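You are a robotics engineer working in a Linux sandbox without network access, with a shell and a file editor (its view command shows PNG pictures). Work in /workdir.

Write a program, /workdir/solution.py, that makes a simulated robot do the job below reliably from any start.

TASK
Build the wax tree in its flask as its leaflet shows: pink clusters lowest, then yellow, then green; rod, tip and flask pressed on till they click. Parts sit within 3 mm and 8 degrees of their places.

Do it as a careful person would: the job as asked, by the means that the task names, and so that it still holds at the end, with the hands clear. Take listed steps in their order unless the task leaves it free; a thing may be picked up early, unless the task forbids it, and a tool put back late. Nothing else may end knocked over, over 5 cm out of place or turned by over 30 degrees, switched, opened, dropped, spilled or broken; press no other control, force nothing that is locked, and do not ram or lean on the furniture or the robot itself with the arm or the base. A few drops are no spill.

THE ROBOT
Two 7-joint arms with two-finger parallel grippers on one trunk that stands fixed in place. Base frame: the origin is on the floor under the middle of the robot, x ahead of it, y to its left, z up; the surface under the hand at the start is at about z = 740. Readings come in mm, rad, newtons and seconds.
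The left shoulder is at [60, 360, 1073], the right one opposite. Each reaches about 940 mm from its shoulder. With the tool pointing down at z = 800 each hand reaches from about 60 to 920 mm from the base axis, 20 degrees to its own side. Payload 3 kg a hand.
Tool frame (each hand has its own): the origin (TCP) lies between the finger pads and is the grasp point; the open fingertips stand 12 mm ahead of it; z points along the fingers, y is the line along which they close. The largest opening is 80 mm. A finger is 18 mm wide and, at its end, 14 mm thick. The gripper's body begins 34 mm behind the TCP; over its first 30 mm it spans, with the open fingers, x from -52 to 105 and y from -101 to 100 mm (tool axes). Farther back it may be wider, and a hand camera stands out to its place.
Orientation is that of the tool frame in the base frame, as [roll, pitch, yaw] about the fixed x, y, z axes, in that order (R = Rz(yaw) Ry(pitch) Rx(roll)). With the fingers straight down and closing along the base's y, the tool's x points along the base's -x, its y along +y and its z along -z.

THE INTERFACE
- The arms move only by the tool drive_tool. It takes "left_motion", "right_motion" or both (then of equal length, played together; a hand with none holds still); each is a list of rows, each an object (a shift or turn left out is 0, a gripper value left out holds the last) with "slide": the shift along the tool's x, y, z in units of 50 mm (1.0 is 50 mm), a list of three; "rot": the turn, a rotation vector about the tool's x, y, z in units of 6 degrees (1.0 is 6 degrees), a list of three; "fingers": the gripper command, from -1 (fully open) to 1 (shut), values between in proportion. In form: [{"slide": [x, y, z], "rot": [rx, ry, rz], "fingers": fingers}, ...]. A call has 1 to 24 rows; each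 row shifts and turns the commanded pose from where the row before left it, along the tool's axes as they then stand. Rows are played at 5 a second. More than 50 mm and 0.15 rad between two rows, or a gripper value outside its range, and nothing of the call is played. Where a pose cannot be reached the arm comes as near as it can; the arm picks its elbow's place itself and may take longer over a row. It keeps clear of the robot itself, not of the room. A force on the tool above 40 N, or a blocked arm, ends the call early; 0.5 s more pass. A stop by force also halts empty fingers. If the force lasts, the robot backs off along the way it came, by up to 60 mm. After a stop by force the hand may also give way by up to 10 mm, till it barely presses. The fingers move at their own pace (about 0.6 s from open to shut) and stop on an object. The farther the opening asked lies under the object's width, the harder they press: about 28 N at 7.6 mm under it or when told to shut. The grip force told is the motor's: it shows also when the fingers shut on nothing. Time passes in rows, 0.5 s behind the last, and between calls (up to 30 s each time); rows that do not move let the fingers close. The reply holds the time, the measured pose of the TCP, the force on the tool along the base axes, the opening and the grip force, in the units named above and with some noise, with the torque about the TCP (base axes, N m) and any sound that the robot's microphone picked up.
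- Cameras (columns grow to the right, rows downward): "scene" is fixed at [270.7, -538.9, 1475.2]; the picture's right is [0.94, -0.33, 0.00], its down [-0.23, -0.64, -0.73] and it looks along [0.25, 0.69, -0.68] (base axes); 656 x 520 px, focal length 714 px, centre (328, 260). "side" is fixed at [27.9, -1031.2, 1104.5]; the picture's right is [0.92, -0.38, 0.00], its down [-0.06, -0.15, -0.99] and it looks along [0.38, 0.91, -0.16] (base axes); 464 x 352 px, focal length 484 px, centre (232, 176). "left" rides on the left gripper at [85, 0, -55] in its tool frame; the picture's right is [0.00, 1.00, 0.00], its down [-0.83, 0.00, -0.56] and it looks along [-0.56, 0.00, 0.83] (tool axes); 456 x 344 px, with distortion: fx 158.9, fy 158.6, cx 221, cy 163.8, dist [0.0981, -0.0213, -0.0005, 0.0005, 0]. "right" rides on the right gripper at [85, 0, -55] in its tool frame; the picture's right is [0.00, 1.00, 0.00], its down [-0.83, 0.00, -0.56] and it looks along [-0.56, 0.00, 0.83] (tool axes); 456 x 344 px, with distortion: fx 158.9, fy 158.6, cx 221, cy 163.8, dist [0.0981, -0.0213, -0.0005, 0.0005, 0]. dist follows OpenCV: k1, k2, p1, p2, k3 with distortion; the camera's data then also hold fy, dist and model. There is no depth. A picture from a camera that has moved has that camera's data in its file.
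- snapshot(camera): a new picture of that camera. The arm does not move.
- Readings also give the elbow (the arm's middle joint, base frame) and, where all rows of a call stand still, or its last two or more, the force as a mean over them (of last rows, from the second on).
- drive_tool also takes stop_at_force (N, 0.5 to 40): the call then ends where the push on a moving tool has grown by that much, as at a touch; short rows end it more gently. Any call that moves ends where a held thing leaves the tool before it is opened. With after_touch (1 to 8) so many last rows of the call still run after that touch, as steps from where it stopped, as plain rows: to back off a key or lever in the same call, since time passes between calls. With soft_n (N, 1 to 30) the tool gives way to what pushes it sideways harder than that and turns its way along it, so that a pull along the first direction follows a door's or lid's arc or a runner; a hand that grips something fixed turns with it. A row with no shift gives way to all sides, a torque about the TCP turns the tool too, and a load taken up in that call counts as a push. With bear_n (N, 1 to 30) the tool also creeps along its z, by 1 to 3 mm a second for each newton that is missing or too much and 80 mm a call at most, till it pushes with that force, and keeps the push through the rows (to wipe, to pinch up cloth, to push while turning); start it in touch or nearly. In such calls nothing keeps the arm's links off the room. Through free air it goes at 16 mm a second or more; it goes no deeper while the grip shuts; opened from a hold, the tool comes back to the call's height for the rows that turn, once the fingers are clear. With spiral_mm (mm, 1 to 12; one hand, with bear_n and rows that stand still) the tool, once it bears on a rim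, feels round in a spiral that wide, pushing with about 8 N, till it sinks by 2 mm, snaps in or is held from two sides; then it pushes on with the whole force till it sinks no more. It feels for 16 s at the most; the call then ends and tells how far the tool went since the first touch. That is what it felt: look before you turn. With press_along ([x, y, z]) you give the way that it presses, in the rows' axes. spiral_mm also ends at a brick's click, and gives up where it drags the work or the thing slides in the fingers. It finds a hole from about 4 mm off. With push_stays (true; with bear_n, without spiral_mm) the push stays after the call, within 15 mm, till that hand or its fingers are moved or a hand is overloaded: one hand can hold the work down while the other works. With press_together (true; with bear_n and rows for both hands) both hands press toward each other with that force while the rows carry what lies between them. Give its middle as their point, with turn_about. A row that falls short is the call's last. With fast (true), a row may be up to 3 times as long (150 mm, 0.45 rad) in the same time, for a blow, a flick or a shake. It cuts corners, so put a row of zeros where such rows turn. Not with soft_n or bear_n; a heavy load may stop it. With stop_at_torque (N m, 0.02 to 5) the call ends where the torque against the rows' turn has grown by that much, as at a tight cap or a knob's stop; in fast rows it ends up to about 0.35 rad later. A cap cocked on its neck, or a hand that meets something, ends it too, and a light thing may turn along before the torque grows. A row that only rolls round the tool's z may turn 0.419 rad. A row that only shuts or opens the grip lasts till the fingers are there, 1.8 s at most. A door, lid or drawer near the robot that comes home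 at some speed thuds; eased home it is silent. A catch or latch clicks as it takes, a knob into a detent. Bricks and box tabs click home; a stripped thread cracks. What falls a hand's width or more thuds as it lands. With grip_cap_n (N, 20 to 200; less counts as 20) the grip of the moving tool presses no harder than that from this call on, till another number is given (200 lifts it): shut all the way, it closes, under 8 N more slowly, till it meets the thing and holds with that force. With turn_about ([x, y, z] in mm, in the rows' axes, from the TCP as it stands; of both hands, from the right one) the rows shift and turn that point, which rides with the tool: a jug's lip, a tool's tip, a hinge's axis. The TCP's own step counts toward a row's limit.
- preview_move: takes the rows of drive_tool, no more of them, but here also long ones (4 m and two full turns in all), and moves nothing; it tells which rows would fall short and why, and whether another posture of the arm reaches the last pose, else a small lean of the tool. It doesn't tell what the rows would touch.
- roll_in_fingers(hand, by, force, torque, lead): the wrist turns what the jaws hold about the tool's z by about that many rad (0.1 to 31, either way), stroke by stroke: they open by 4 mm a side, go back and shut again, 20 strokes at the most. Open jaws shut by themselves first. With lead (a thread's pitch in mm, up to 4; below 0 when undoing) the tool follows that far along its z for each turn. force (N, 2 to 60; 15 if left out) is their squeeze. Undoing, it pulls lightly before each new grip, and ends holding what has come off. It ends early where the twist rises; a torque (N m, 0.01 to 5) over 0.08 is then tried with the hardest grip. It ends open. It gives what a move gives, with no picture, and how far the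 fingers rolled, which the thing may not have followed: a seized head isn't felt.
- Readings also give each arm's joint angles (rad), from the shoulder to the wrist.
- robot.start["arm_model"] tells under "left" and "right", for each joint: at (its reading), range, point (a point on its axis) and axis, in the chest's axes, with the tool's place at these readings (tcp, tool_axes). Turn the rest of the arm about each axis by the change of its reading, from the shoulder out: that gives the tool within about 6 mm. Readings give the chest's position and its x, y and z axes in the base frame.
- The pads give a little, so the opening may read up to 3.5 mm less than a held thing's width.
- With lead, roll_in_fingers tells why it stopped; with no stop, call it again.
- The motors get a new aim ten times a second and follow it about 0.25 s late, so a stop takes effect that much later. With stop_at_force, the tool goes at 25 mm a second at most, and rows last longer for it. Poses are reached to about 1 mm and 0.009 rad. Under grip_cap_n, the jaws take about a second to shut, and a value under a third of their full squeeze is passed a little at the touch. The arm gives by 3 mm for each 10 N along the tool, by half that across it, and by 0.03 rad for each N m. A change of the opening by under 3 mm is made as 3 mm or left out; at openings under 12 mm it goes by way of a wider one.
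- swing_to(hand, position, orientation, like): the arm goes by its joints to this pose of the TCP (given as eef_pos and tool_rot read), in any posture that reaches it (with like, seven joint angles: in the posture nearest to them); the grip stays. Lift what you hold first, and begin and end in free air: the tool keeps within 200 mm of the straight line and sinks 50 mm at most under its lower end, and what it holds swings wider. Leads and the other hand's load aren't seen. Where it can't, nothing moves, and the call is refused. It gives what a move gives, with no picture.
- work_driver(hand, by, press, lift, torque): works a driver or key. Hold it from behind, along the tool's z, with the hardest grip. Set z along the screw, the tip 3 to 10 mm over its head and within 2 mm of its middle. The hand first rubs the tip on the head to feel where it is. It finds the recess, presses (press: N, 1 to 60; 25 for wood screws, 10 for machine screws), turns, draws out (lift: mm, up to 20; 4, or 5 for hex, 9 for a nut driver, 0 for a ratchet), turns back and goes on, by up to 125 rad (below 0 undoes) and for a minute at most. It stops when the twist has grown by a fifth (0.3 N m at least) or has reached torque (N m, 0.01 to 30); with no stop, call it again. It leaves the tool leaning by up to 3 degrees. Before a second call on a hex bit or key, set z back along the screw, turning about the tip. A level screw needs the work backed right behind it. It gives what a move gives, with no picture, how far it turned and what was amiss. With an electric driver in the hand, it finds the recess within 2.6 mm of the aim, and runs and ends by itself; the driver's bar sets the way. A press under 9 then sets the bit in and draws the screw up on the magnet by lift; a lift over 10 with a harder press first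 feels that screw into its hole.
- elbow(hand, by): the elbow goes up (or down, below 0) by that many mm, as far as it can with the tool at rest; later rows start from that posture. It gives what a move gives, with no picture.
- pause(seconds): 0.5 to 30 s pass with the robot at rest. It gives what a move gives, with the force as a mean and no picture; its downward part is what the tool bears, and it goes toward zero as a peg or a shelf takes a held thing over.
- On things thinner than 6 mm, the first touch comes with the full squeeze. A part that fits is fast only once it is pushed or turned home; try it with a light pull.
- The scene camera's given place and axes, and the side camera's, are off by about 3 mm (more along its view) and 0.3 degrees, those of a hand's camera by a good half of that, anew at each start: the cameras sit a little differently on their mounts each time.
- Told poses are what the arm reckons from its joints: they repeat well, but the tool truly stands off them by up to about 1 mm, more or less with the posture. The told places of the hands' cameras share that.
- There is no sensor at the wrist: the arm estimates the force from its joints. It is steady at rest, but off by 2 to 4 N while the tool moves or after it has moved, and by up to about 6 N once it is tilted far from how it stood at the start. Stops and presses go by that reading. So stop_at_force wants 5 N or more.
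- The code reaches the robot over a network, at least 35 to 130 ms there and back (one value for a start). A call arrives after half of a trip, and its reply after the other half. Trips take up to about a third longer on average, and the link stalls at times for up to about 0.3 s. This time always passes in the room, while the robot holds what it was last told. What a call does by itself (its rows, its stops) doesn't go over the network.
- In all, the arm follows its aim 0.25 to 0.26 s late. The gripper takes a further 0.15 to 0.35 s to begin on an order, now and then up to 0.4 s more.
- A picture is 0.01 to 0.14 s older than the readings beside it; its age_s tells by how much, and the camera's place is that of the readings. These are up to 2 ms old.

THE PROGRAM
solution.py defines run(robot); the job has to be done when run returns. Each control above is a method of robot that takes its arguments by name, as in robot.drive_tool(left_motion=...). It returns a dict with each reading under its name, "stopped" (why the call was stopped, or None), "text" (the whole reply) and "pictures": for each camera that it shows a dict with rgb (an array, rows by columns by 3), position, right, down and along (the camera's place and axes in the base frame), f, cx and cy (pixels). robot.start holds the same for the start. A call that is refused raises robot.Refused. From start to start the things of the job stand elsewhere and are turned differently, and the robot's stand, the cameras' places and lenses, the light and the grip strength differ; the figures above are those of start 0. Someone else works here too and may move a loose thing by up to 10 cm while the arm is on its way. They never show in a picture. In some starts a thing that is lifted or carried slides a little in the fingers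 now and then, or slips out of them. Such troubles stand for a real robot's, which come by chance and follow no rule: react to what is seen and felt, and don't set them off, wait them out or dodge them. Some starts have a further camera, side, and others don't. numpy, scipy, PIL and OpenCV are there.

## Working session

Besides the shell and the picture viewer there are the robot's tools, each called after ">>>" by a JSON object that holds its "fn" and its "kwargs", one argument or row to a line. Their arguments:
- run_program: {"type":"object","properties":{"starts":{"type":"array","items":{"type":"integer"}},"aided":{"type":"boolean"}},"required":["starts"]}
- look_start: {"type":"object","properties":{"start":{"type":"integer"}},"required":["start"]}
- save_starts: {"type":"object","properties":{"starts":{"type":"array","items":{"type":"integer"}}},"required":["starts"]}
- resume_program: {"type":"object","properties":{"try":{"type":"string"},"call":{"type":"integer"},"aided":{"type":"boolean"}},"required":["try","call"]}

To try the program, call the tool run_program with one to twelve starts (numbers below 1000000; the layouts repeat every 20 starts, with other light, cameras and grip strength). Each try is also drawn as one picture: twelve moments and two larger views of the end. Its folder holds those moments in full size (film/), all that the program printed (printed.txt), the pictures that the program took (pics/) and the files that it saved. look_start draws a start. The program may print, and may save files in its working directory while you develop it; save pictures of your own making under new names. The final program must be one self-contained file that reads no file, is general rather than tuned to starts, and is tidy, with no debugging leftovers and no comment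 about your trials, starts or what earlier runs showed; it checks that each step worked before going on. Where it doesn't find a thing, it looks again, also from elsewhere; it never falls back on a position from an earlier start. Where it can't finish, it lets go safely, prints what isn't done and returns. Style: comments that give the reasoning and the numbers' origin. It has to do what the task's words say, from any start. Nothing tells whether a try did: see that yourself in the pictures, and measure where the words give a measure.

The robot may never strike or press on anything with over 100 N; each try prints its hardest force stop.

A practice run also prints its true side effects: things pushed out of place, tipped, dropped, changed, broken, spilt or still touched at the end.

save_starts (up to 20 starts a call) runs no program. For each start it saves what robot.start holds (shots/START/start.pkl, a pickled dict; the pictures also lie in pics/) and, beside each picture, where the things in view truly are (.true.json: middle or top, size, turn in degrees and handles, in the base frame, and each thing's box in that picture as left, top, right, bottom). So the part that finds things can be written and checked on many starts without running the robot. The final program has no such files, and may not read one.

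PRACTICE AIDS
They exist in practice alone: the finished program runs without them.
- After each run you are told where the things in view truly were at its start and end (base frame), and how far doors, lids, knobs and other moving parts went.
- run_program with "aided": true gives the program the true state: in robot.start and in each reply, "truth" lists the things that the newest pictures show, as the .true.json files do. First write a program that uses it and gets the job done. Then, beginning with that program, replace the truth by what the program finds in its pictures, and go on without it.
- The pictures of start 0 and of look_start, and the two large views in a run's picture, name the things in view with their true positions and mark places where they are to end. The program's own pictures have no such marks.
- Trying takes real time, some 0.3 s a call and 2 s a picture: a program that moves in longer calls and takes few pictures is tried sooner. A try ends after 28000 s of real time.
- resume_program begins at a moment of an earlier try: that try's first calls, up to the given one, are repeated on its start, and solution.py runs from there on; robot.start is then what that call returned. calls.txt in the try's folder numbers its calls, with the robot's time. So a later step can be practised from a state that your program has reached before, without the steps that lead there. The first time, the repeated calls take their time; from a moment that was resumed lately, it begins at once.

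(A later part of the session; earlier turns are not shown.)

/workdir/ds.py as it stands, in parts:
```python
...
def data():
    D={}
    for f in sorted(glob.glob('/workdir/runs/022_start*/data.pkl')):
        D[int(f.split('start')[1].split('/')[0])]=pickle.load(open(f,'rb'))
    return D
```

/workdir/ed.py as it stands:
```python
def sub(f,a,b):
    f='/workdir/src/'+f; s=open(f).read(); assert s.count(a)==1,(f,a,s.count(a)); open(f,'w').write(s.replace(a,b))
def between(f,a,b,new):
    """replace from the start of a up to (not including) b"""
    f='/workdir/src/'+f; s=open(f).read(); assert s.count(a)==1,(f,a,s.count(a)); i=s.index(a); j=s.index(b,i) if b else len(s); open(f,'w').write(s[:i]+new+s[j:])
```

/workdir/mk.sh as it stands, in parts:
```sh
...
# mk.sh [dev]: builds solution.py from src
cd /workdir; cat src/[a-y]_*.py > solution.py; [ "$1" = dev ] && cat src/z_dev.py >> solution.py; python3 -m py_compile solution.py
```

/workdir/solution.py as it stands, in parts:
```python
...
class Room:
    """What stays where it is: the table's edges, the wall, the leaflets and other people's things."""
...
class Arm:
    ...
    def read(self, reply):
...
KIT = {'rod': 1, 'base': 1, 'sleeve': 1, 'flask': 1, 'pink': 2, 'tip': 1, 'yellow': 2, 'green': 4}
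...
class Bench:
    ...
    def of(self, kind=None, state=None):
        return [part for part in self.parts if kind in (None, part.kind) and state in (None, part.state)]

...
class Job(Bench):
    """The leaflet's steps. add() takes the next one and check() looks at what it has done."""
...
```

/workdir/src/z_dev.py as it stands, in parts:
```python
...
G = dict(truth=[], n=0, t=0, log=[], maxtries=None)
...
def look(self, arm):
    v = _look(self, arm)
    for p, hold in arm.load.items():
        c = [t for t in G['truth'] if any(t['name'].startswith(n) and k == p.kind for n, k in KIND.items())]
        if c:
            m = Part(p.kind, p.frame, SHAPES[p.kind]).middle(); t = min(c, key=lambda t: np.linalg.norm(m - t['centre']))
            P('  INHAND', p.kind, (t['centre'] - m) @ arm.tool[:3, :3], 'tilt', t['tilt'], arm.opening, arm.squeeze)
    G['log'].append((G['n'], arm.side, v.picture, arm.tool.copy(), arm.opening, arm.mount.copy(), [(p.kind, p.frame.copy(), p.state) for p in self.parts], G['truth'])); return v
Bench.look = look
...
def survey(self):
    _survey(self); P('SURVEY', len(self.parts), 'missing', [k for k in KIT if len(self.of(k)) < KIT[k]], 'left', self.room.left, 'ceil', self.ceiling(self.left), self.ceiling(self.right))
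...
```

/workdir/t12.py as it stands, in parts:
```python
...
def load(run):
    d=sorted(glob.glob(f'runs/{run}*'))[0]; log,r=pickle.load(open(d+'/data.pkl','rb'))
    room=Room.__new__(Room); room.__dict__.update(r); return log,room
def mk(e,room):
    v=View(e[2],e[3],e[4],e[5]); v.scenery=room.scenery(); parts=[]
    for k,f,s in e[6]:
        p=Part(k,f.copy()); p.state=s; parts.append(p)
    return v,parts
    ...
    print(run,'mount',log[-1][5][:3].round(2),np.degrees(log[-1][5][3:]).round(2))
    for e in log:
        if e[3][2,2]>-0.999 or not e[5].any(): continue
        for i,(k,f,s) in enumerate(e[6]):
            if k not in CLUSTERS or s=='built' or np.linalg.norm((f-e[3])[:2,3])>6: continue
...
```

```bash
cd /workdir; python3 - <<'E'
from ed import *
sub('z_dev.py',"G['log'].append((G['n'], arm.side, v.picture,","G['log'].append((G['n'], arm.side, {**v.picture, 'rgb': cv2.imencode('.jpg', v.picture['rgb'][..., ::-1], [cv2.IMWRITE_JPEG_QUALITY, 99, cv2.IMWRITE_JPEG_SAMPLING_FACTOR, cv2.IMWRITE_JPEG_SAMPLING_FACTOR_444])[1]},")
s=open('t12.py').read()
s=s.replace("    room=Room.__new__(Room); room.__dict__.update(r); return log,room","    for e in log:\n        if e[2]['rgb'].ndim<3: e[2]['rgb']=cv2.imdecode(e[2]['rgb'],1)[...,::-1].copy()\n    room=Room.__new__(Room); room.__dict__.update(r); return log,room")
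open('t12.py','w').write(s)
E
cat mk.sh; sed -n 151,165p runs/042_start68/log.txt | cut -c1-160; grep -h -B3 "RELEASE tip built" runs/0[34]*/log.txt | grep STOP | cut -c1-130
cat > e3.py <<'E'

def _run(robot):
    job = Job(robot); job.survey(); print([k for k in KIT if len(job.of(k)) < KIT[k]])
def verdict(): pass
E
./mk.sh dev; cat e3.py >> solution.py
```

```text
#!/bin/sh
# mk.sh [dev]: builds solution.py from src
cd /workdir; cat src/[a-y]_*.py > solution.py; [ "$1" = dev ] && cat src/z_dev.py >> solution.py; python3 -m py_compile solution.py
Step 12 (flask): the left hand stays 8 mm short of its aim.
[631 928s] SURVEY 13 missing [] left 530.0 ceil 876.0 893.0
[642 948s]   meas tip built xyz ov 0.94 d [0.  0.2 0.6] rot [0. 0. 0.] err 0.1 -0.1 0.6 yaw 0.0 tilt 0
[648 956s] TURNS True [ 0. -3.  0.  1.  2.  3.  2.  0.] err [-0. -3.  0. -0.  0. -0.  1.  0.] match 0.71 far 0.65 without 0.33 shift [0. 0.]
[648 956s] PICK left flask [ 336.8 -113.1  770. ] cost 9 w 60.0 z [0.69, 0.17, -0.71]
[652 961s]   meas flask loose xyw ov 0.99 d [-1.9  5.4  0. ] rot [-0.  -0.   2.7] err -0.3 0.5 0.0 yaw 0.0 tilt 90
[661 972s]   meas flask loose xyw ov 0.99 d [ 0.2 -0.2  0. ] rot [ 0.   0.  -0.1] err -0.1 0.4 0.0 yaw 0.0 tilt 90
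[664 978s]   holds 59.6 35.4
[671 988s] STOP drive_tool row 3 (left hand): changed by as much as was asked [426.7, -83.6, 855.1] [2.0, -0.9, -6.5] 
[671 988s] RELEASE flask loose tcp [426.7 -83.6 855.1] grip 59.6 34.9
[674 991s] PICK left flask [425.9 -84.  803. ] cost 0 w 60.0 z [0.0, 0.0, -1.0]
[677 998s]   meas flask loose xy ov 0.76 d [1.1 0.5 0. ] rot [0. 0. 0.] err -0.0 0.5 0.0 yaw 0.0 tilt 179
[682 1004s]   meas flask loose xyz ov 0.75 d [ 0.1 -0.1  0.3] rot [0. 0. 0.] err 0.1 0.4 0.3 yaw 0.0 tilt 179
[685 1009s]   holds 59.6 34.9
[690 1015s]   INHAND flask [-0.  -0.1 -0.2] tilt 180 59.6 34.7
[535 733s] STOP drive_tool stopped in row 10 (left hand): the force on the tool changed by as much as was asked; the commanded pos
[639 932s] STOP drive_tool stopped in row 8 (left hand): the force on the tool changed by as much as was asked; the commanded pose
[609 922s] STOP drive_tool stopped in row 8 (left hand): the force on the tool changed by as much as was asked; the commanded pose
[442 648s] STOP drive_tool stopped in row 9 (left hand): the force on the tool changed by as much as was asked; the commanded pose
[498 741s] STOP drive_tool stopped in row 8 (left hand): the force on the tool changed by as much as was asked; the commanded pose
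[567 871s] STOP drive_tool stopped in row 8 (left hand): the force on the tool changed by as much as was asked; the commanded pose
[576 870s] STOP drive_tool stopped in row 9 (left hand): the force on the tool changed by as much as was asked; the commanded pose
[545 864s] STOP drive_tool row 11 (left hand): changed by as much as was asked [451.2, -9.5, 867.9] [-1.2, 0.8, 1.1]
[521 856s] STOP drive_tool row 11 (left hand): changed by as much as was asked [630.5, 329.1, 867.9] [0.3, -1.0, 1.4]
[544 840s] STOP drive_tool row 10 (left hand): changed by as much as was asked [489.8, 329.3, 868.5] [0.3, -1.6, 0.3]
[563 893s] STOP drive_tool row 10 (left hand): changed by as much as was asked [328.5, -91.4, 868.3] [-2.0, -0.2, -0.2]
[1264 1917s] STOP drive_tool row 11 (left hand): changed by as much as was asked [531.2, 126.7, 868.1] [1.6, 3.0, 5.7]
[580 910s] STOP drive_tool row 11 (left hand): changed by as much as was asked [450.7, 349.5, 868.3] [-2.3, -0.3, 1.6]
[508 765s] STOP drive_tool row 11 (left hand): changed by as much as was asked [329.0, 69.9, 867.1] [-1.5, 1.1, -2.9] 
[655 1011s] STOP drive_tool row 10 (left hand): changed by as much as was asked [369.6, -129.0, 868.8] [-2.2, -0.9, 1.2] 
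[549 814s] STOP drive_tool row 10 (left hand): changed by as much as was asked [570.8, 170.3, 868.0] [-0.4, -0.7, 1.2] 
[485 788s] STOP drive_tool row 10 (left hand): changed by as much as was asked [538.3, 121.0, 868.5] [0.8, -0.1, 3.3] 
[505 799s] STOP drive_tool row 11 (left hand): changed by as much as was asked [402.9, 73.7, 866.1] [-0.2, -0.4, -0.6] 
[895 1330s] STOP drive_tool row 11 (left hand): changed by as much as was asked [389.9, 143.4, 867.9] [-0.6, -1.6, 4.7] 
[478 720s] STOP drive_tool row 11 (left hand): changed by as much as was asked [650.2, 330.3, 867.8] [-0.6, -1.1, 1.7] 
```

>>> {"fn": "run_program", "kwargs": {
  "starts": [72,96],
  "aided": true
}}

```text
start 72: the program ran to its end; ended at 107 s after 83 calls; force stops 0; side effects: none; picture: runs/043_start72/film.png
truly, at the start (base frame, mm): sprue base middle [624.0, 96.0, 748.0], turned -173.0 degrees; bead cluster middle [472.0, 226.0, 746.0], turned 40.0 degrees; bead cluster middle [511.0, 121.0, 746.0], turned 0.0 degrees; disc cluster middle [533.0, 24.0, 746.0], turned 90.0 degrees; disc cluster middle [507.0, 304.0, 746.0], turned -93.0 degrees; earring cluster middle [558.0, 250.0, 746.0], turned -106.0 degrees; earring cluster middle [623.0, 260.0, 746.0], turned -60.0 degrees; earring cluster middle [423.0, 309.0, 746.0], turned -91.0 degrees; earring cluster middle [427.0, 113.0, 746.0], turned -32.0 degrees; flask sleeve middle [441.0, -78.0, 757.0], turned -95.0 degrees; sprue rod middle [655.0, 20.0, 805.0], turned -90.0 degrees; wax tip middle [552.0, -72.0, 747.0], turned 170.0 degrees; casting flask middle [722.0, -69.0, 770.0], turned -126.0 degrees; hatch panel middle [640.0, -263.0, 786.0], turned 180.0 degrees; barrel panel middle [640.0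, -305.0, 786.0], turned 0.0 degrees; barrel panel middle [640.0, -343.0, 786.0], turned 0.0 degrees
truly, at the end (base frame, mm): sprue base middle [624.0, 96.0, 748.0], turned -173.0 degrees; bead cluster middle [472.0, 226.0, 746.0], turned 40.0 degrees; bead cluster middle [511.0, 121.0, 746.0], turned 0.0 degrees; disc cluster middle [533.0, 24.0, 746.0], turned 90.0 degrees; disc cluster middle [507.0, 304.0, 746.0], turned -93.0 degrees; earring cluster middle [558.0, 250.0, 746.0], turned -106.0 degrees; earring cluster middle [623.0, 260.0, 746.0], turned -60.0 degrees; earring cluster middle [423.0, 309.0, 746.0], turned -91.0 degrees; earring cluster middle [427.0, 113.0, 746.0], turned -32.0 degrees; flask sleeve middle [441.0, -78.0, 757.0], turned -95.0 degrees; sprue rod middle [655.0, 20.0, 805.0], turned -90.0 degrees; wax tip middle [552.0, -72.0, 747.0], turned 170.0 degrees; casting flask middle [722.0, -69.0, 770.0], turned -126.0 degrees; wax tree leaflet middle [834.0, 230.0, 873.0], turned -92.0 degrees; bearing bush middle [408.0, -425.0, 748.0], turned -90.0 degrees; contact ring middle [465.0, -454.0, 746.0], turned -90.0 degrees

[83 106s] cpu 15

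start 96: the program ran to its end; ended at 34 s after 29 calls; force stops 0; side effects: none; picture: runs/043_start96/film.png
truly, at the start (base frame, mm): sprue base middle [390.0, 143.0, 748.0], turned -13.0 degrees; bead cluster middle [754.0, 185.0, 746.0], turned 39.0 degrees; bead cluster middle [693.0, 352.0, 746.0], turned -30.0 degrees; disc cluster middle [525.0, 318.0, 746.0], turned 42.0 degrees; disc cluster middle [577.0, 111.0, 746.0], turned 162.0 degrees; earring cluster middle [490.0, 164.0, 746.0], turned -90.0 degrees; earring cluster middle [581.0, 222.0, 746.0], turned -73.0 degrees; earring cluster middle [500.0, 15.0, 746.0], turned -160.0 degrees; earring cluster middle [591.0, 39.0, 746.0], turned -9.0 degrees; flask sleeve middle [590.0, -47.0, 757.0], turned 167.0 degrees; sprue rod middle [655.0, 20.0, 805.0], turned -90.0 degrees; wax tip middle [655.0, -68.0, 747.0], turned 95.0 degrees; casting flask middle [740.0, -134.0, 770.0], turned 65.0 degrees; hatch panel middle [640.0, -263.0, 786.0], turned 180.0 degrees; end plate middle [508.0, -280.0, 753.0], turned -90.0 degrees; barrel panel middle [640.0, -305.0, 786.0], turned 0.0 degrees
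truly, at the end (base frame, mm): sprue base middle [390.0, 143.0, 748.0], turned -13.0 degrees; bead cluster middle [754.0, 185.0, 746.0], turned 39.0 degrees; bead cluster middle [693.0, 352.0, 746.0], turned -30.0 degrees; disc cluster middle [525.0, 318.0, 746.0], turned 42.0 degrees; disc cluster middle [577.0, 111.0, 746.0], turned 162.0 degrees; earring cluster middle [490.0, 164.0, 746.0], turned -90.0 degrees; earring cluster middle [581.0, 222.0, 746.0], turned -73.0 degrees; earring cluster middle [500.0, 15.0, 746.0], turned -160.0 degrees; earring cluster middle [591.0, 39.0, 746.0], turned -9.0 degrees; flask sleeve middle [590.0, -47.0, 757.0], turned 167.0 degrees; sprue rod middle [655.0, 20.0, 805.0], turned -90.0 degrees; wax tip middle [655.0, -68.0, 747.0], turned 95.0 degrees; casting flask middle [740.0, -134.0, 770.0], turned 65.0 degrees; wax tree leaflet middle [917.0, 155.0, 873.0], turned -91.0 degrees; bearing bush middle [408.0, -425.0, 748.0], turned -90.0 degrees; contact ring middle [465.0, -454.0, 746.0], turned -90.0 degrees

[29 34s] cpu 6
```

```bash
cd /workdir && cat mk.sh && wc -l src/*.py && cat src/a_head.py src/b_shapes.py
```

```text
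#!/bin/sh
# mk.sh [dev]: builds solution.py from src
cd /workdir; cat src/[a-y]_*.py > solution.py; [ "$1" = dev ] && cat src/z_dev.py >> solution.py; python3 -m py_compile solution.py
   74 src/a_head.py
   78 src/b_shapes.py
  277 src/c_vision.py
  136 src/d_room.py
  185 src/e_arm.py
  156 src/f_plan.py
  347 src/g_bench.py
  308 src/h_job.py
  128 src/z_dev.py
 1689 total
"""Builds the wax tree in its flask, in the order of the leaflet.

    1 base   2 rod, pressed in   3 two pink   4 two yellow   5 four green clusters,
    each a quarter turn from the one below   6 tip, pressed on   7 flask, pressed on   8 sleeve

Parts are found by fitting their outlines to the hand camera's pictures. Every grip is chosen from
many by its clearance from the other things, and every step is looked at before the next begins.
Lengths are in mm and angles in rad, in the base frame unless a comment says otherwise.
"""
import itertools
from typing import NamedTuple

import cv2
import numpy as np
from scipy import ndimage, optimize, stats
from scipy.spatial import ConvexHull, cKDTree
from scipy.spatial.transform import Rotation

TABLE = 740.0                      # height of the table top, given with the robot
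UP = np.array([0.0, 0.0, 1.0])
DOWN = np.diag([-1.0, 1.0, -1.0])  # tool axes with the fingers down, closing along the base's y
deg = np.radians


class Unfinished(Exception):
    """The job cannot go on."""


def turn(vector):
    return Rotation.from_rotvec(vector).as_matrix()


def turn_of(matrix):
    return Rotation.from_matrix(matrix).as_rotvec()


def wrap(angle, period=2 * np.pi):
    return (angle + period / 2) % period - period / 2


def pose(position, axes=np.eye(3)):
    frame = np.eye(4)
    frame[:3, :3], frame[:3, 3] = axes, position
    return frame


def shifted(frame, shift):
    return pose(shift) @ frame


def spun(frame, angle, about):
    """The frame turned about the vertical through that point."""
    return pose(about, turn(angle * UP)) @ shifted(frame, -about)


def place(frame, points):
    return points @ frame[:3, :3].T + frame[:3, 3]


def distance(frame, other):
    return np.linalg.norm((frame - other)[:3, 3])


def angle_between(frame, other):
    return np.linalg.norm(turn_of(frame[:3, :3].T @ other[:3, :3]))


def yaw_of(frame):
    return np.arctan2(frame[1, 0], frame[0, 0])


def hand_axes(yaw, pitch=0.0):
    """Fingers down and turned by yaw; a pitch above 0 leans the hand so that its camera rises."""
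    return turn(yaw * UP) @ DOWN @ turn([0, pitch, 0])


# ---------------------------------------------------------------------------------------- shapes
# A shape is a list of convex pieces, each given by its corners. The sizes are measured on the
# parts' coloured outlines. A part's origin is the middle of its foot; a cluster's long axis is its x.

def circle(radius, z, count=20):
    angles = np.arange(count) * 2 * np.pi / count
    return np.stack([radius * np.cos(angles), radius * np.sin(angles), np.full(count, z)], 1)


def cylinder(radius, foot, top, count=20):
    return np.vstack([circle(radius, foot, count), circle(radius, top, count)])


def lathed(profile, count):
    """A round body from (radius, height) pairs, in short pieces that bend with the lens."""
    return [np.vstack([circle(*low, count), circle(*high, count)])
            for low, high in zip(profile, profile[1:])]


def tube(outer, inner, height, count):
    rings = np.stack([circle(r, z, count) for r in (outer, inner) for z in (0, height)], 1)
    return [np.vstack([rings[i - 1], rings[i]]) for i in range(count)]


def box(xs, ys, zs):
    return np.array(list(itertools.product(xs, ys, zs)), float)


def upright_disc(middle, radius, thickness):
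    return cylinder(radius, -thickness / 2, thickness / 2, 12)[:, [0, 2, 1]] + middle


def ball(middle, radius):
    return np.vstack([circle(radius * np.cos(a), radius * np.sin(a), 10)
                      for a in deg([-70, -35, 0, 35, 70])]) + middle


def cluster(pattern, angles):
    """A hub with a fan of like patterns on either side."""
    return tube(8.5, 5.75, 11, 12) + [piece @ turn(deg(side + angle) * UP).T
                                      for side in (0, 180) for angle in angles for piece in pattern]


STALK = box((8, 14), (-0.8, 0.8), (4.7, 6.3))
HOOK = [box((9, 14.2), (-1.2, 1.2), (0.6, 10.7)), box((13, 17.6), (-1.1, 1.1), (1, 4.5)),
        box((17, 23.5), (-0.2, 0.2), (3.6, 4.2))]
HUB, ROD_LENGTH, FLASK_LENGTH, FLASK_RADIUS = 11.0, 111.0, 126.0, 30.0
CLUSTERS = ('pink', 'yellow', 'green')
SHAPES = {
    'pink': cluster([STALK, ball([17.6, 0, 6], 5.8)], (-31, 0, 31)),
    'yellow': cluster([STALK, upright_disc([17.4, 0, 6.1], 4.6, 2.7)], (-35, -11.7, 11.7, 35)),
    'green': cluster(HOOK, (-36.5, -18.2, 0, 18.2, 36.5)),
    'base': [cylinder(36.6, 2.2, 14.8, 32)],
    'rod': [cylinder(4.5, 0, 10, 12), cylinder(7.3, 10, 15.3)]      # stub and collar
    + lathed([(4.85, z) for z in [*np.arange(14, 103, HUB), 107.5]] + [(3.5, ROD_LENGTH)], 12),
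    'tip': [cylinder(8.2, 0, 12.3)],
    'flask': lathed([(FLASK_RADIUS, z) for z in np.linspace(0, FLASK_LENGTH, 10)], 28),
    'sleeve': tube(32.3, 28.8, 34, 24),
    # A flask that stands mirrors the table. All that shows of it is its bright upper rim.
    'rim': [piece + (FLASK_LENGTH - 0.3) * UP for piece in tube(FLASK_RADIUS, 28, 0.3, 36)],
}


def finger_shape(opening):
    """The two fingers in the tool's axes: a pad, and an arm that slopes out to the body."""
    finger = [box((-9, 9), (0, 14), (-6, 12)),
              np.vstack([box((-9, 9), (1, 15), (-4,)), box((-11, 11), (8, 27), (-34,))])]
    return [(piece + [0, opening / 2, 0]) * [1, side, 1] for piece in finger for side in (1, -1)]


BODY = [np.vstack([box((-18, 18), (-102, 102), (-34,)), box((-31, 31), (-102, 102), (-80, -100))]),
        box((-52, -28), (-15, 15), (-82, -45)),                                  # plug
        box((74, 110), (-18, 18), (-82, -46)),                                   # camera
        np.vstack([box((25,), (-9, 9), (-99, -91)), box((80,), (-9, 9), (-74, -66))]),  # its stalk
        box((-30, 30), (0, 90), (-150, -110)),                                   # wrist socket
        cylinder(48, -265, -100, 8)]                                             # wrist
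```

```bash
cd /workdir && cat src/c_vision.py
```

```text
# ---------------------------------------------------------------------------------------- vision
# Colours are told by their tint against the table's: (log red/green, log blue/green) less that of
# the table in the same picture, which takes out the light and the camera's cast. For each wax or
# rubber colour: the range of the tint's direction in degrees, and the strengths over which a pixel
# goes from table to part. Measured tints: pink (0.7, 0), red (1.35, -0.3), orange (1, -1),
# yellow (0.45, -1.3), green (-0.55, -0.7), and GREY for steel, black rubber and the walls.
TINTS = {'pink': (-25, 25, 0.25, 0.6), 'rod': (-30, 10, 0.4, 1.0), 'tip': (-30, 10, 0.4, 1.0),
         'sleeve': (-56, -32, 0.45, 0.95), 'yellow': (-92, -54, 0.35, 0.9),
         'green': (-165, -102, 0.15, 0.65)}
GREY = np.array([0.26, -0.22])
ALIKE = [{'pink', 'rod', 'tip'}, {'base', 'flask'}]    # too near in tint to be told apart at an edge


def ramp(value, low, high):
    return np.clip((value - low) / (high - low), 0, 1).astype(np.float32)


class Part:
    """A part of the kit and where it is. state: 'loose', 'held' or 'built'."""

    def __init__(self, kind, frame, shape=None):
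        self.kind, self.frame, self.state = kind, frame, 'loose'
        self.own_shape = shape

    @property
    def shape(self):
        """The pieces that can be seen: a rod that stands has its stub in a hole."""
        stands = self.kind == 'rod' and self.state != 'held' and self.frame[2, 2] > 0.7
        return self.own_shape or SHAPES[self.kind][int(stands):]

    def lies(self):
        return abs(self.frame[2, 2]) < 0.5

    def outline(self):
        """A copy to fit to pictures."""
        if self.kind == 'flask' and not self.lies():
            return Part('rim', self.frame)
        return Part(self.kind, self.frame, self.shape)

    def pieces(self):
        return [place(self.frame, piece) for piece in self.shape]

    def corners(self):
        return place(self.frame, np.vstack(self.shape))

    def middle(self):
        own = np.vstack(self.shape)
        return place(self.frame, (own.min(0) + own.max(0)) / 2)


class View:
    """One picture of a hand camera, with the fingers masked."""

    def __init__(self, picture, tool, opening, mount):
        self.picture, self.masks, self.scenery = picture, {}, {}
        self.size = np.array(picture['rgb'].shape[1::-1])
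        self.remount(mount)
        hand = [place(tool, piece) for piece in finger_shape(opening)]
        self.open = cv2.dilate(self.draw(hand), np.ones((5, 5))) == 0
        palm = self.project(place(tool, box((18,), (-100, -50, 0, 50, 100), (-34,))))
        self.open[int(palm[:, 1].min()) - 6:] = False

        # The table is the commonest bluish tint among what lies below the camera.
        logs = np.log(picture['rgb'].astype(np.float32) + 4)
        tint, shade = logs[..., [0, 2]] - logs[..., 1:2], logs.mean(2)
        bluish = self.open & (tint[..., 1] - tint[..., 0] > 0.12) & (tint[..., 1] > 0.02)
        bluish = bluish if bluish.any() else self.open
        counts, us, vs = np.histogram2d(*tint[bluish].T, bins=60, range=[[-0.8, 0.4], [-0.4, 0.8]])
        i, j = np.unravel_index(ndimage.gaussian_filter(counts, 1).argmax(), counts.shape)
        table = self.open & (np.linalg.norm(tint - [us[i] + 0.01, vs[j] + 0.01], axis=2) < 0.08)
        table = table if table.any() else bluish
        self.tint = tint - np.median(tint[table], axis=0)
        self.shade = shade - np.median(shade[table])

    def remount(self, mount):
        """mount: the camera's shift and turn from its told place, in its own axes."""
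        told = np.array([self.picture[name] for name in ('right', 'down', 'along')], float)
        self.position = np.asarray(self.picture['position']) + mount[:3] @ told
        self.axes = turn(mount[3:]) @ told

    def project(self, points):
        camera = self.picture
        local = (points - self.position) @ self.axes.T
        # What lies far outside the picture is drawn in to where the lens model still holds.
        depth = np.maximum(local[..., 2], np.hypot(local[..., 0], local[..., 1]) / 1.9 + 1e-6)
        x, y = local[..., 0] / depth, local[..., 1] / depth
        k1, k2, p1, p2, k3 = camera.get('dist', np.zeros(5))
        rr = x * x + y * y
        gain = 1 + rr * (k1 + rr * (k2 + rr * k3))
        x, y = (x * gain + 2 * p1 * x * y + p2 * (rr + 2 * x * x),
                y * gain + p1 * (rr + 2 * y * y) + 2 * p2 * x * y)
        return np.stack([camera['f'] * x + camera['cx'],
                         camera.get('fy', camera['f']) * y + camera['cy']], -1)

    def draw(self, pieces, corner=(0, 0), size=None, fine=1):
        """How far the pieces cover each pixel of a window, drawn `fine` times finer."""
        width, height = self.size if size is None else size
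        canvas = np.zeros((height * fine, width * fine), np.uint8)
        if pieces:
            pixels = (self.project(np.vstack(pieces)) - corner + 0.5) * fine - 0.5
            pixels = np.round(pixels * 16).astype(np.int32)
            for piece in np.split(pixels, np.cumsum([len(piece) for piece in pieces])[:-1]):
                cv2.fillConvexPoly(canvas, cv2.convexHull(piece), 255, shift=4)
        canvas = cv2.resize(canvas, (int(width), int(height)), interpolation=cv2.INTER_AREA)
        return canvas.astype(np.float32) / 255

    def mask(self, kind):
        """For each pixel, from 0 to 1, how far it has the colour of that kind of part."""
        if kind not in self.masks:
            strength = np.linalg.norm(self.tint, axis=2)
            if kind in TINTS:
                first, last, low, high = TINTS[kind]
                hue = np.degrees(np.arctan2(self.tint[..., 1], self.tint[..., 0]))
                mask = ramp(strength, low, high) * ramp(np.minimum(hue - first, last - hue), -2, 3)
                if kind == 'pink':      # red is a stronger pink that leans to yellow
                    mask *= 1 - ramp(strength, 0.9, 1.1) * ramp(hue, -4, -8)
            elif kind == 'rim':
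                ridge = cv2.morphologyEx(self.shade, cv2.MORPH_TOPHAT, np.ones((9, 9)))
                mask = ramp(ridge, 0.15, 0.45) * ramp(np.linalg.norm(self.tint - GREY, axis=2), 0.4, 0.3)
            elif kind == 'table':
                mask = ramp(strength, 0.16, 0.08)
            else:
                grey = ramp(np.linalg.norm(self.tint - GREY, axis=2), 0.27, 0.13)
                mask = grey * ramp(self.shade, -0.15, -0.4) if kind == 'base' else grey
            self.masks[kind] = mask * self.open
        return self.masks[kind]

    def sample(self, image, points):
        """The image's values where the points show; 0 outside of it."""
        pixels = self.project(points)
        return ndimage.map_coordinates(image.astype(np.float32),
                                       [pixels[..., 1], pixels[..., 0]], order=1)


class Window:
    """The piece of a view round one part, without what may hide the part or be taken for it."""

    def __init__(self, view, part, others, reach):
        self.view, self.shape = view, part.shape
        corners = part.corners()
        pixels = view.project(corners)
        self.scale = view.picture['f'] / np.linalg.norm(part.middle() - view.position)   # px a mm
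        border = reach * self.scale + 4
        self.corner = np.clip(pixels.min(0) - border, 0, view.size - 2).astype(int)
        end = np.clip(pixels.max(0) + border, self.corner + 2, view.size).astype(int)
        self.size = end - self.corner
        self.fine = int(np.clip(320 // self.size.max(), 2, 5))
        alike = next((kinds for kinds in ALIKE if part.kind in kinds), {part.kind})
        # Its like on the tree overlap it too much to be masked, so they are drawn with it.
        kin = [other for other in others if other is not part and other.kind == part.kind
               and other.state == 'built' and other.kind in CLUSTERS]
        hiding = [piece for other in others if other is not part and other not in kin
                  and (other.kind in alike or other.corners()[:, 2].max() > corners[:, 2].min() + 3)
                  for piece in other.pieces()]
        hiding += view.scenery.get(part.kind, [])
        area = np.s_[self.corner[1]:end[1], self.corner[0]:end[0]]
        hidden = cv2.dilate(view.draw(hiding, self.corner, self.size), np.ones((5, 5))) > 0
        self.known = (view.open[area] & ~hidden).astype(np.float32)
        self.colour = view.mask(part.kind)[area] * self.known
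        whole = np.ptp(pixels, axis=0).prod()
        framed = np.ptp(np.clip(pixels, 0, view.size), axis=0).prod() / max(whole, 1)
        alone = view.draw(part.pieces(), self.corner, self.size, self.fine)
        self.seen = framed * (alone * self.known).sum() / max(alone.sum(), 1)
        self.kin = view.draw([piece for other in kin for piece in other.pieces()],
                             self.corner, self.size, self.fine)

    def drawn(self, frame):
        pieces = [place(frame, piece) for piece in self.shape]
        return np.maximum(self.view.draw(pieces, self.corner, self.size, self.fine), self.kin)

    def misfit(self, frame, blur):
        return cv2.GaussianBlur(self.drawn(frame) * self.known - self.colour, (0, 0), blur).ravel()

    def overlap(self, frame):
        """Common area of outline and colour over their mean area: 1 for a perfect fit."""
        drawn, colour = (cv2.GaussianBlur(image, (0, 0), 1.0)
                         for image in (self.drawn(frame) * self.known, self.colour))
        return 2 * np.minimum(drawn, colour).sum() / max(drawn.sum() + colour.sum(), 1)


def fit(part, views, others, free='xyw', reach=6.0):
    """Moves the part till its outline covers its colour in the views. Returns the overlap,
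    or None where no view shows enough of it.

    free: x, y, z for shifts along and u, v, w for turns about the base axes.
    reach: about how far the part may be off.
    """
    windows = [Window(view, part, others, reach) for view in views]
    windows = [window for window in windows if window.seen > 0.3]
    if not windows:
        return None
    scale = max(window.scale for window in windows)
    middle, radius = part.middle(), np.ptp(part.corners(), axis=0).max() / 2
    # A step of one unit moves the outline by about half a pixel.
    units = np.diag([1, 1, 1, 1 / radius, 1 / radius, 1 / radius]) * 0.5 / scale
    units = units[['xyzuvw'.index(name) for name in free]]

    def moved(steps):
        change = steps @ units
        return pose(middle + change[:3], turn(change[3:])) @ shifted(part.frame, -middle)

    def misfit(steps, blur):
        return np.concatenate([window.misfit(moved(steps), blur) for window in windows])

    steps = np.zeros(len(free))
    for blur in (max(1.5, reach * scale / 2), 1.0):       # Gauss-Newton, blurred at first
        for _ in range(6):
            rest = misfit(steps, blur)
            slopes = np.stack([misfit(steps + unit, blur) - misfit(steps - unit, blur)
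                               for unit in np.eye(len(free))], 1) / 2
            normal = slopes.T @ slopes
            step = np.linalg.solve(normal + np.eye(len(free)) * (1e-3 * normal.max() + 1e-6),
                                   -slopes.T @ rest)
            steps += np.clip(step, -4 * blur, 4 * blur)
            if np.abs(step).max() < 0.15 * blur:
                break
    part.frame = moved(steps)
    return float(np.average([window.overlap(part.frame) for window in windows],
                            weights=[window.seen * window.scale for window in windows]))


# For each cluster seen from above: the ring in which only it and the one below show, the mix of
# red, green and blue that brings it out, and about half the angle between its patterns.
SPOKES = {'pink': ((14, 23), (1, -1, 0), 10), 'yellow': ((14, 22), (0, 1, -1), 6),
          'green': ((19, 24), (-1, 1, 0), 5)}


def match_turns(part, view, others, play):
    """How well a view down the rod agrees with that cluster turned by each of -90 to 89 degrees,
    how well it agrees with the cluster not being there, and how far off its place the cluster
    seems to be. That is tried up to `play` mm each way: 1 mm off, the spokes no longer match."""
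    radii, mix, spread = SPOKES[part.kind]
    ring = place(part.frame, np.stack([circle(radius, 5, 360) for radius in np.linspace(*radii, 10)]))

    def cover(parts):
        return view.sample(view.draw([piece for other in parts for piece in other.pieces()], fine=3), ring)

    def spokes(image):
        sharp, blurred = (ndimage.gaussian_filter1d(image, width, mode='wrap') for width in (1.2, spread))
        pattern = ((sharp - blurred) * known).ravel()
        return pattern / (np.linalg.norm(pattern) + 1e-9)

    above = [other for other in others if other.kind != part.kind
             and other.corners()[:, 2].max() > part.frame[2, 3] + HUB + 2]
    known = ndimage.minimum_filter1d(view.sample(view.open, ring) * (1 - cover(above)), 5, mode='wrap')
    steps, colour = np.arange(-play, play + 0.1, 0.5), view.picture['rgb'] @ np.array(mix, float)
    shifts = box(steps, steps, (0,))
    seen = np.array([spokes(view.sample(colour, ring + shift)) for shift in shifts])
    own, kin = cover([part]), cover([other for other in others if other.kind == part.kind and other is not part])
    own = np.maximum(own, np.roll(own, 180, 1))
    matches = np.array([seen @ spokes(np.maximum(np.roll(own, angle, 1), kin)) for angle in range(-90, 90)])
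    return matches.max(1), (seen @ spokes(kin)).max(), shifts[matches.max(0).argmax()]


def calibrate(views, parts):
    """The camera's offset on its mount: that which makes the views agree on the small parts."""
    marks = [part for part in parts if part.kind in ('pink', 'yellow', 'green', 'tip')]
    sightings = []
    for view, (index, mark) in itertools.product(views, enumerate(marks)):
        probe = Part(mark.kind, mark.frame)
        others = [part for part in parts if part is not mark]
        if Window(view, probe, others, 0).seen > 0.95 and fit(probe, [view], others, 'xy') > 0.6:
            sightings.append((view, index, view.project(probe.middle())))
    middles = np.array([mark.middle() for mark in marks])

    def misfit(values):
        for view in views:
            view.remount(values[:6])
        points = middles + np.pad(values[6:].reshape(-1, 2), ((0, 0), (0, 1)))
        errors = [(view.project(points[index]) - pixel) / 0.3 for view, index, pixel in sightings]
        # The mount is told to be off by some 2 mm and 0.2 degrees.
        return np.concatenate(errors + [values[:3] / 2, values[3:6] / deg(0.3), values[6:] / 10])

    return optimize.least_squares(misfit, np.zeros(6 + 2 * len(marks)), loss='soft_l1',
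                                  x_scale='jac').x[:6]
```

```bash
cd /workdir && cat src/d_room.py
```

```text
# ------------------------------------------------------------------------------------------ room
CELL = 5.0
GRID = np.stack(np.meshgrid(np.arange(150, 1150, CELL), np.arange(-550, 800, CELL), [0.0],
                            indexing='ij'), -1)[:, :, 0]
LEAFLET_SLOPE = deg(61.5)       # the leaflets stand like tents, with their faces at this slope
KIT_WIDTH = 800.0               # this kit lies within that of the table's left end; another follows


class Room:
    """What stays where it is: the table's edges, the wall, the leaflets and other people's things."""

    def __init__(self, views):
        ground = GRID + TABLE * UP
        free = np.max([view.sample(view.mask('table'), ground) for view in views], axis=0) > 0.5
        xs, ys = GRID[:, 0, 0], GRID[0, :, 1]
        rows = np.flatnonzero(free[:, (ys > 0) & (ys < 400)].mean(1) > 0.5)
        if len(rows) < 40:
            raise Unfinished('the table is not in view')
        self.front = xs[rows[0]]
        self.left = ys[np.flatnonzero(free[rows[5]:rows[35]].mean(0) > 0.5)[-1]]

        # The leaflet is 420 wide, so its foot hides over half of a band of 700 along the wall.
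        band = (ys < self.left) & (ys > self.left - 700)
        foot = rows[35] + np.argmax(free[rows[35]:, band].mean(1) < 0.55)
        strip = free[foot - 7:foot + 7, band]
        edge = strip[0] & ~strip[-1]
        across, depth = ys[band][edge], xs[foot - 7] + CELL * (strip[:, edge].sum(0) - 0.5)
        self.foot = np.poly1d(stats.theilslopes(depth, across, method='joint')[:2])

        # Half-spaces n.p + d > 0 in which the robot has to stay; the wall is 15 beyond the table.
        face = np.array([-1, self.foot[1], 1 / np.tan(LEAFLET_SLOPE)])
        self.walls = np.array([[0, -1, 0, self.left + 15],
                               np.append(face, self.foot[0] - face[2] * TABLE) / np.linalg.norm(face)])
        self.things = np.zeros((0, 3))

    def inside(self, points, margin=0.0):
        x, y = points[..., 0], points[..., 1]
        return (x > self.front + margin) & (x < self.foot(y) - margin) & (y < self.left - margin)

    def scenery(self):
        """For each kind of part, tiles of the table's plane beyond which its colour shows too:
        the wall and the leaflets are grey, and the floor is green."""
        ys = np.arange(-900, self.left + 300, 50)
        back = [box((self.foot(y) - 4, self.foot(y) + 200), (y - 25, y + 25), (TABLE,)) for y in ys]
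        left = [box((x - 25, x + 25), (self.left, self.left + 150), (TABLE,))
                for x in np.arange(self.front, 1100, 50)]
        front = [box((x - 100, x), (y - 25, y + 25), (TABLE,)) for y in ys
                 for x in self.front + 3 - np.arange(0, 400, 100)]
        return {'base': back + left, 'flask': back + left, 'green': front}

    def map_things(self, views, parts):
        """The tops of all that is neither table nor kit: columns end where a view sees past them."""
        kit = [cv2.dilate(view.draw([part.corners() for part in parts]), np.ones((7, 7))) > 0 for view in views]
        columns = GRID[self.inside(GRID, 15)] + TABLE * UP
        tops = []
        for height in np.arange(2, 200, 6):
            points = columns + height * UP
            past = np.max([view.sample(view.mask('table'), points) for view in views], axis=0)
            strange = np.sum([view.sample(view.open & ~known, points)
                              for view, known in zip(views, kit)], axis=0)
            solid = (past < 0.5) & (strange > 1.5)
            if height > 2:
                tops.append(points[~solid] - 3 * UP)
            columns = columns[solid]
        self.things = np.vstack(tops + [columns + 200 * UP])


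LYING = {'flask': pose([-FLASK_LENGTH / 2, 0, FLASK_RADIUS], turn([0, np.pi / 2, 0])),
         'rod': pose([-ROD_LENGTH / 2, 0, 8.9], turn([0, deg(92), 0]))}      # propped on its collar
# The ways in which each kind may rest on the table, the usual one first: its frame about the spot,
# the heights at which its colour shows there, about how far that spreads, and the least overlap of
# a find. True finds give 0.7 to 0.95; the other kit's grey plate gives a lying flask up to 0.8.
RESTS = {**dict.fromkeys(CLUSTERS, [(np.eye(4), (6,), 14, 0.55)]),
         'base': [(np.eye(4), (6,), 28, 0.7)],
         'tip': [(np.eye(4), (8,), 6, 0.55)],
         'sleeve': [(np.eye(4), (17,), 32, 0.55)],
         'rod': [(pose(10 * UP), (35, 55, 75, 95, 115), 4, 0.55),      # its holder's floor is 10 thick
                 (LYING['rod'], (5,), 30, 0.6)],
         'flask': [(LYING['flask'], (FLASK_RADIUS,), 24, 0.83), (np.eye(4), (FLASK_LENGTH,), 40, 0.5)]}


def candidates(kind, heights, spread, views, room):
    """Places on the table where the views agree on the colour of that kind, the best first."""
    colour, shown = (sum(view.sample(image(view), GRID + (TABLE + height) * UP)
                         for view in views for height in heights)
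                     for image in (lambda view: view.mask(kind), lambda view: view.open))
    area = room.inside(GRID, 5) & (GRID[..., 1] > room.left - KIT_WIDTH)
    agreed = np.where(room.inside(GRID), colour / np.maximum(shown, 1), 0)
    score = ndimage.gaussian_filter(agreed, 0.6 * spread / CELL)
    if kind == 'rim':
        ring = np.abs(np.hypot(*np.mgrid[-7:8, -7:8]) * CELL - FLASK_RADIUS + 1) < 3
        score = 3 * (ndimage.correlate(agreed, ring / ring.sum()) - score)
    peaks = area & (score == ndimage.maximum_filter(score, 7)) & (score > 0.12)
    return GRID[peaks][np.argsort(-score[peaks])] + TABLE * UP


def free_axes(part):
    """What a fit can tell of a part on the table: a round part that stands has no turn to it."""
    return 'xyw' if part.kind in CLUSTERS or part.lies() else 'xy'


def fit_at(part, spot, views, others):
    """Fits the part, whose frame is given about the spot. Returns the mean overlap."""
    yaws = deg(np.arange(0, 180, 22.5)) if 'w' in free_axes(part) else [0]
    frames = [pose(spot, turn(yaw * UP)) @ part.frame for yaw in yaws]
    part.frame = frames[0]
    windows = [Window(view, part, others, 70 if part.lies() else 15) for view in views]
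    part.frame = max(frames, key=lambda frame: sum(window.overlap(frame) for window in windows))
    fit(part, views, others, free_axes(part), 12)
    if part.kind == 'rod' and part.lies():      # only its collar tells which end is which
        ends = [Part('rod', part.frame), Part('rod', spun(part.frame, np.pi, part.middle()))]
        part.frame = max(ends, key=lambda end: fit(end, views, others, 'xyw', 3) or 0).frame
    windows = [Window(view, part, others, 12) for view in views]
    overlaps = [window.overlap(part.frame) for window in windows if window.seen > 0.55]
    return np.mean(overlaps) if len(overlaps) > 1 else 0


def find(kind, count, views, room, others):
    """Up to `count` parts of that kind, the best fits first."""
    parts = []
    for rest, heights, spread, least in RESTS[kind]:
        found = []
        shows = Part(kind, rest).outline().kind
        for spot in candidates(shows, heights, spread, views, room)[:count + 3]:
            probe = Part(kind, rest).outline()
            overlap = fit_at(probe, spot, views, others)
            if overlap > least and room.inside(probe.middle(), 5):
                found.append((overlap, Part(kind, probe.frame)))
        for _, part in sorted(found, key=lambda entry: -entry[0]):
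            if all(np.linalg.norm(part.middle() - other.middle()) > 20 for other in parts):
                parts.append(part)
        if parts:
            break
    return parts[:count]
```

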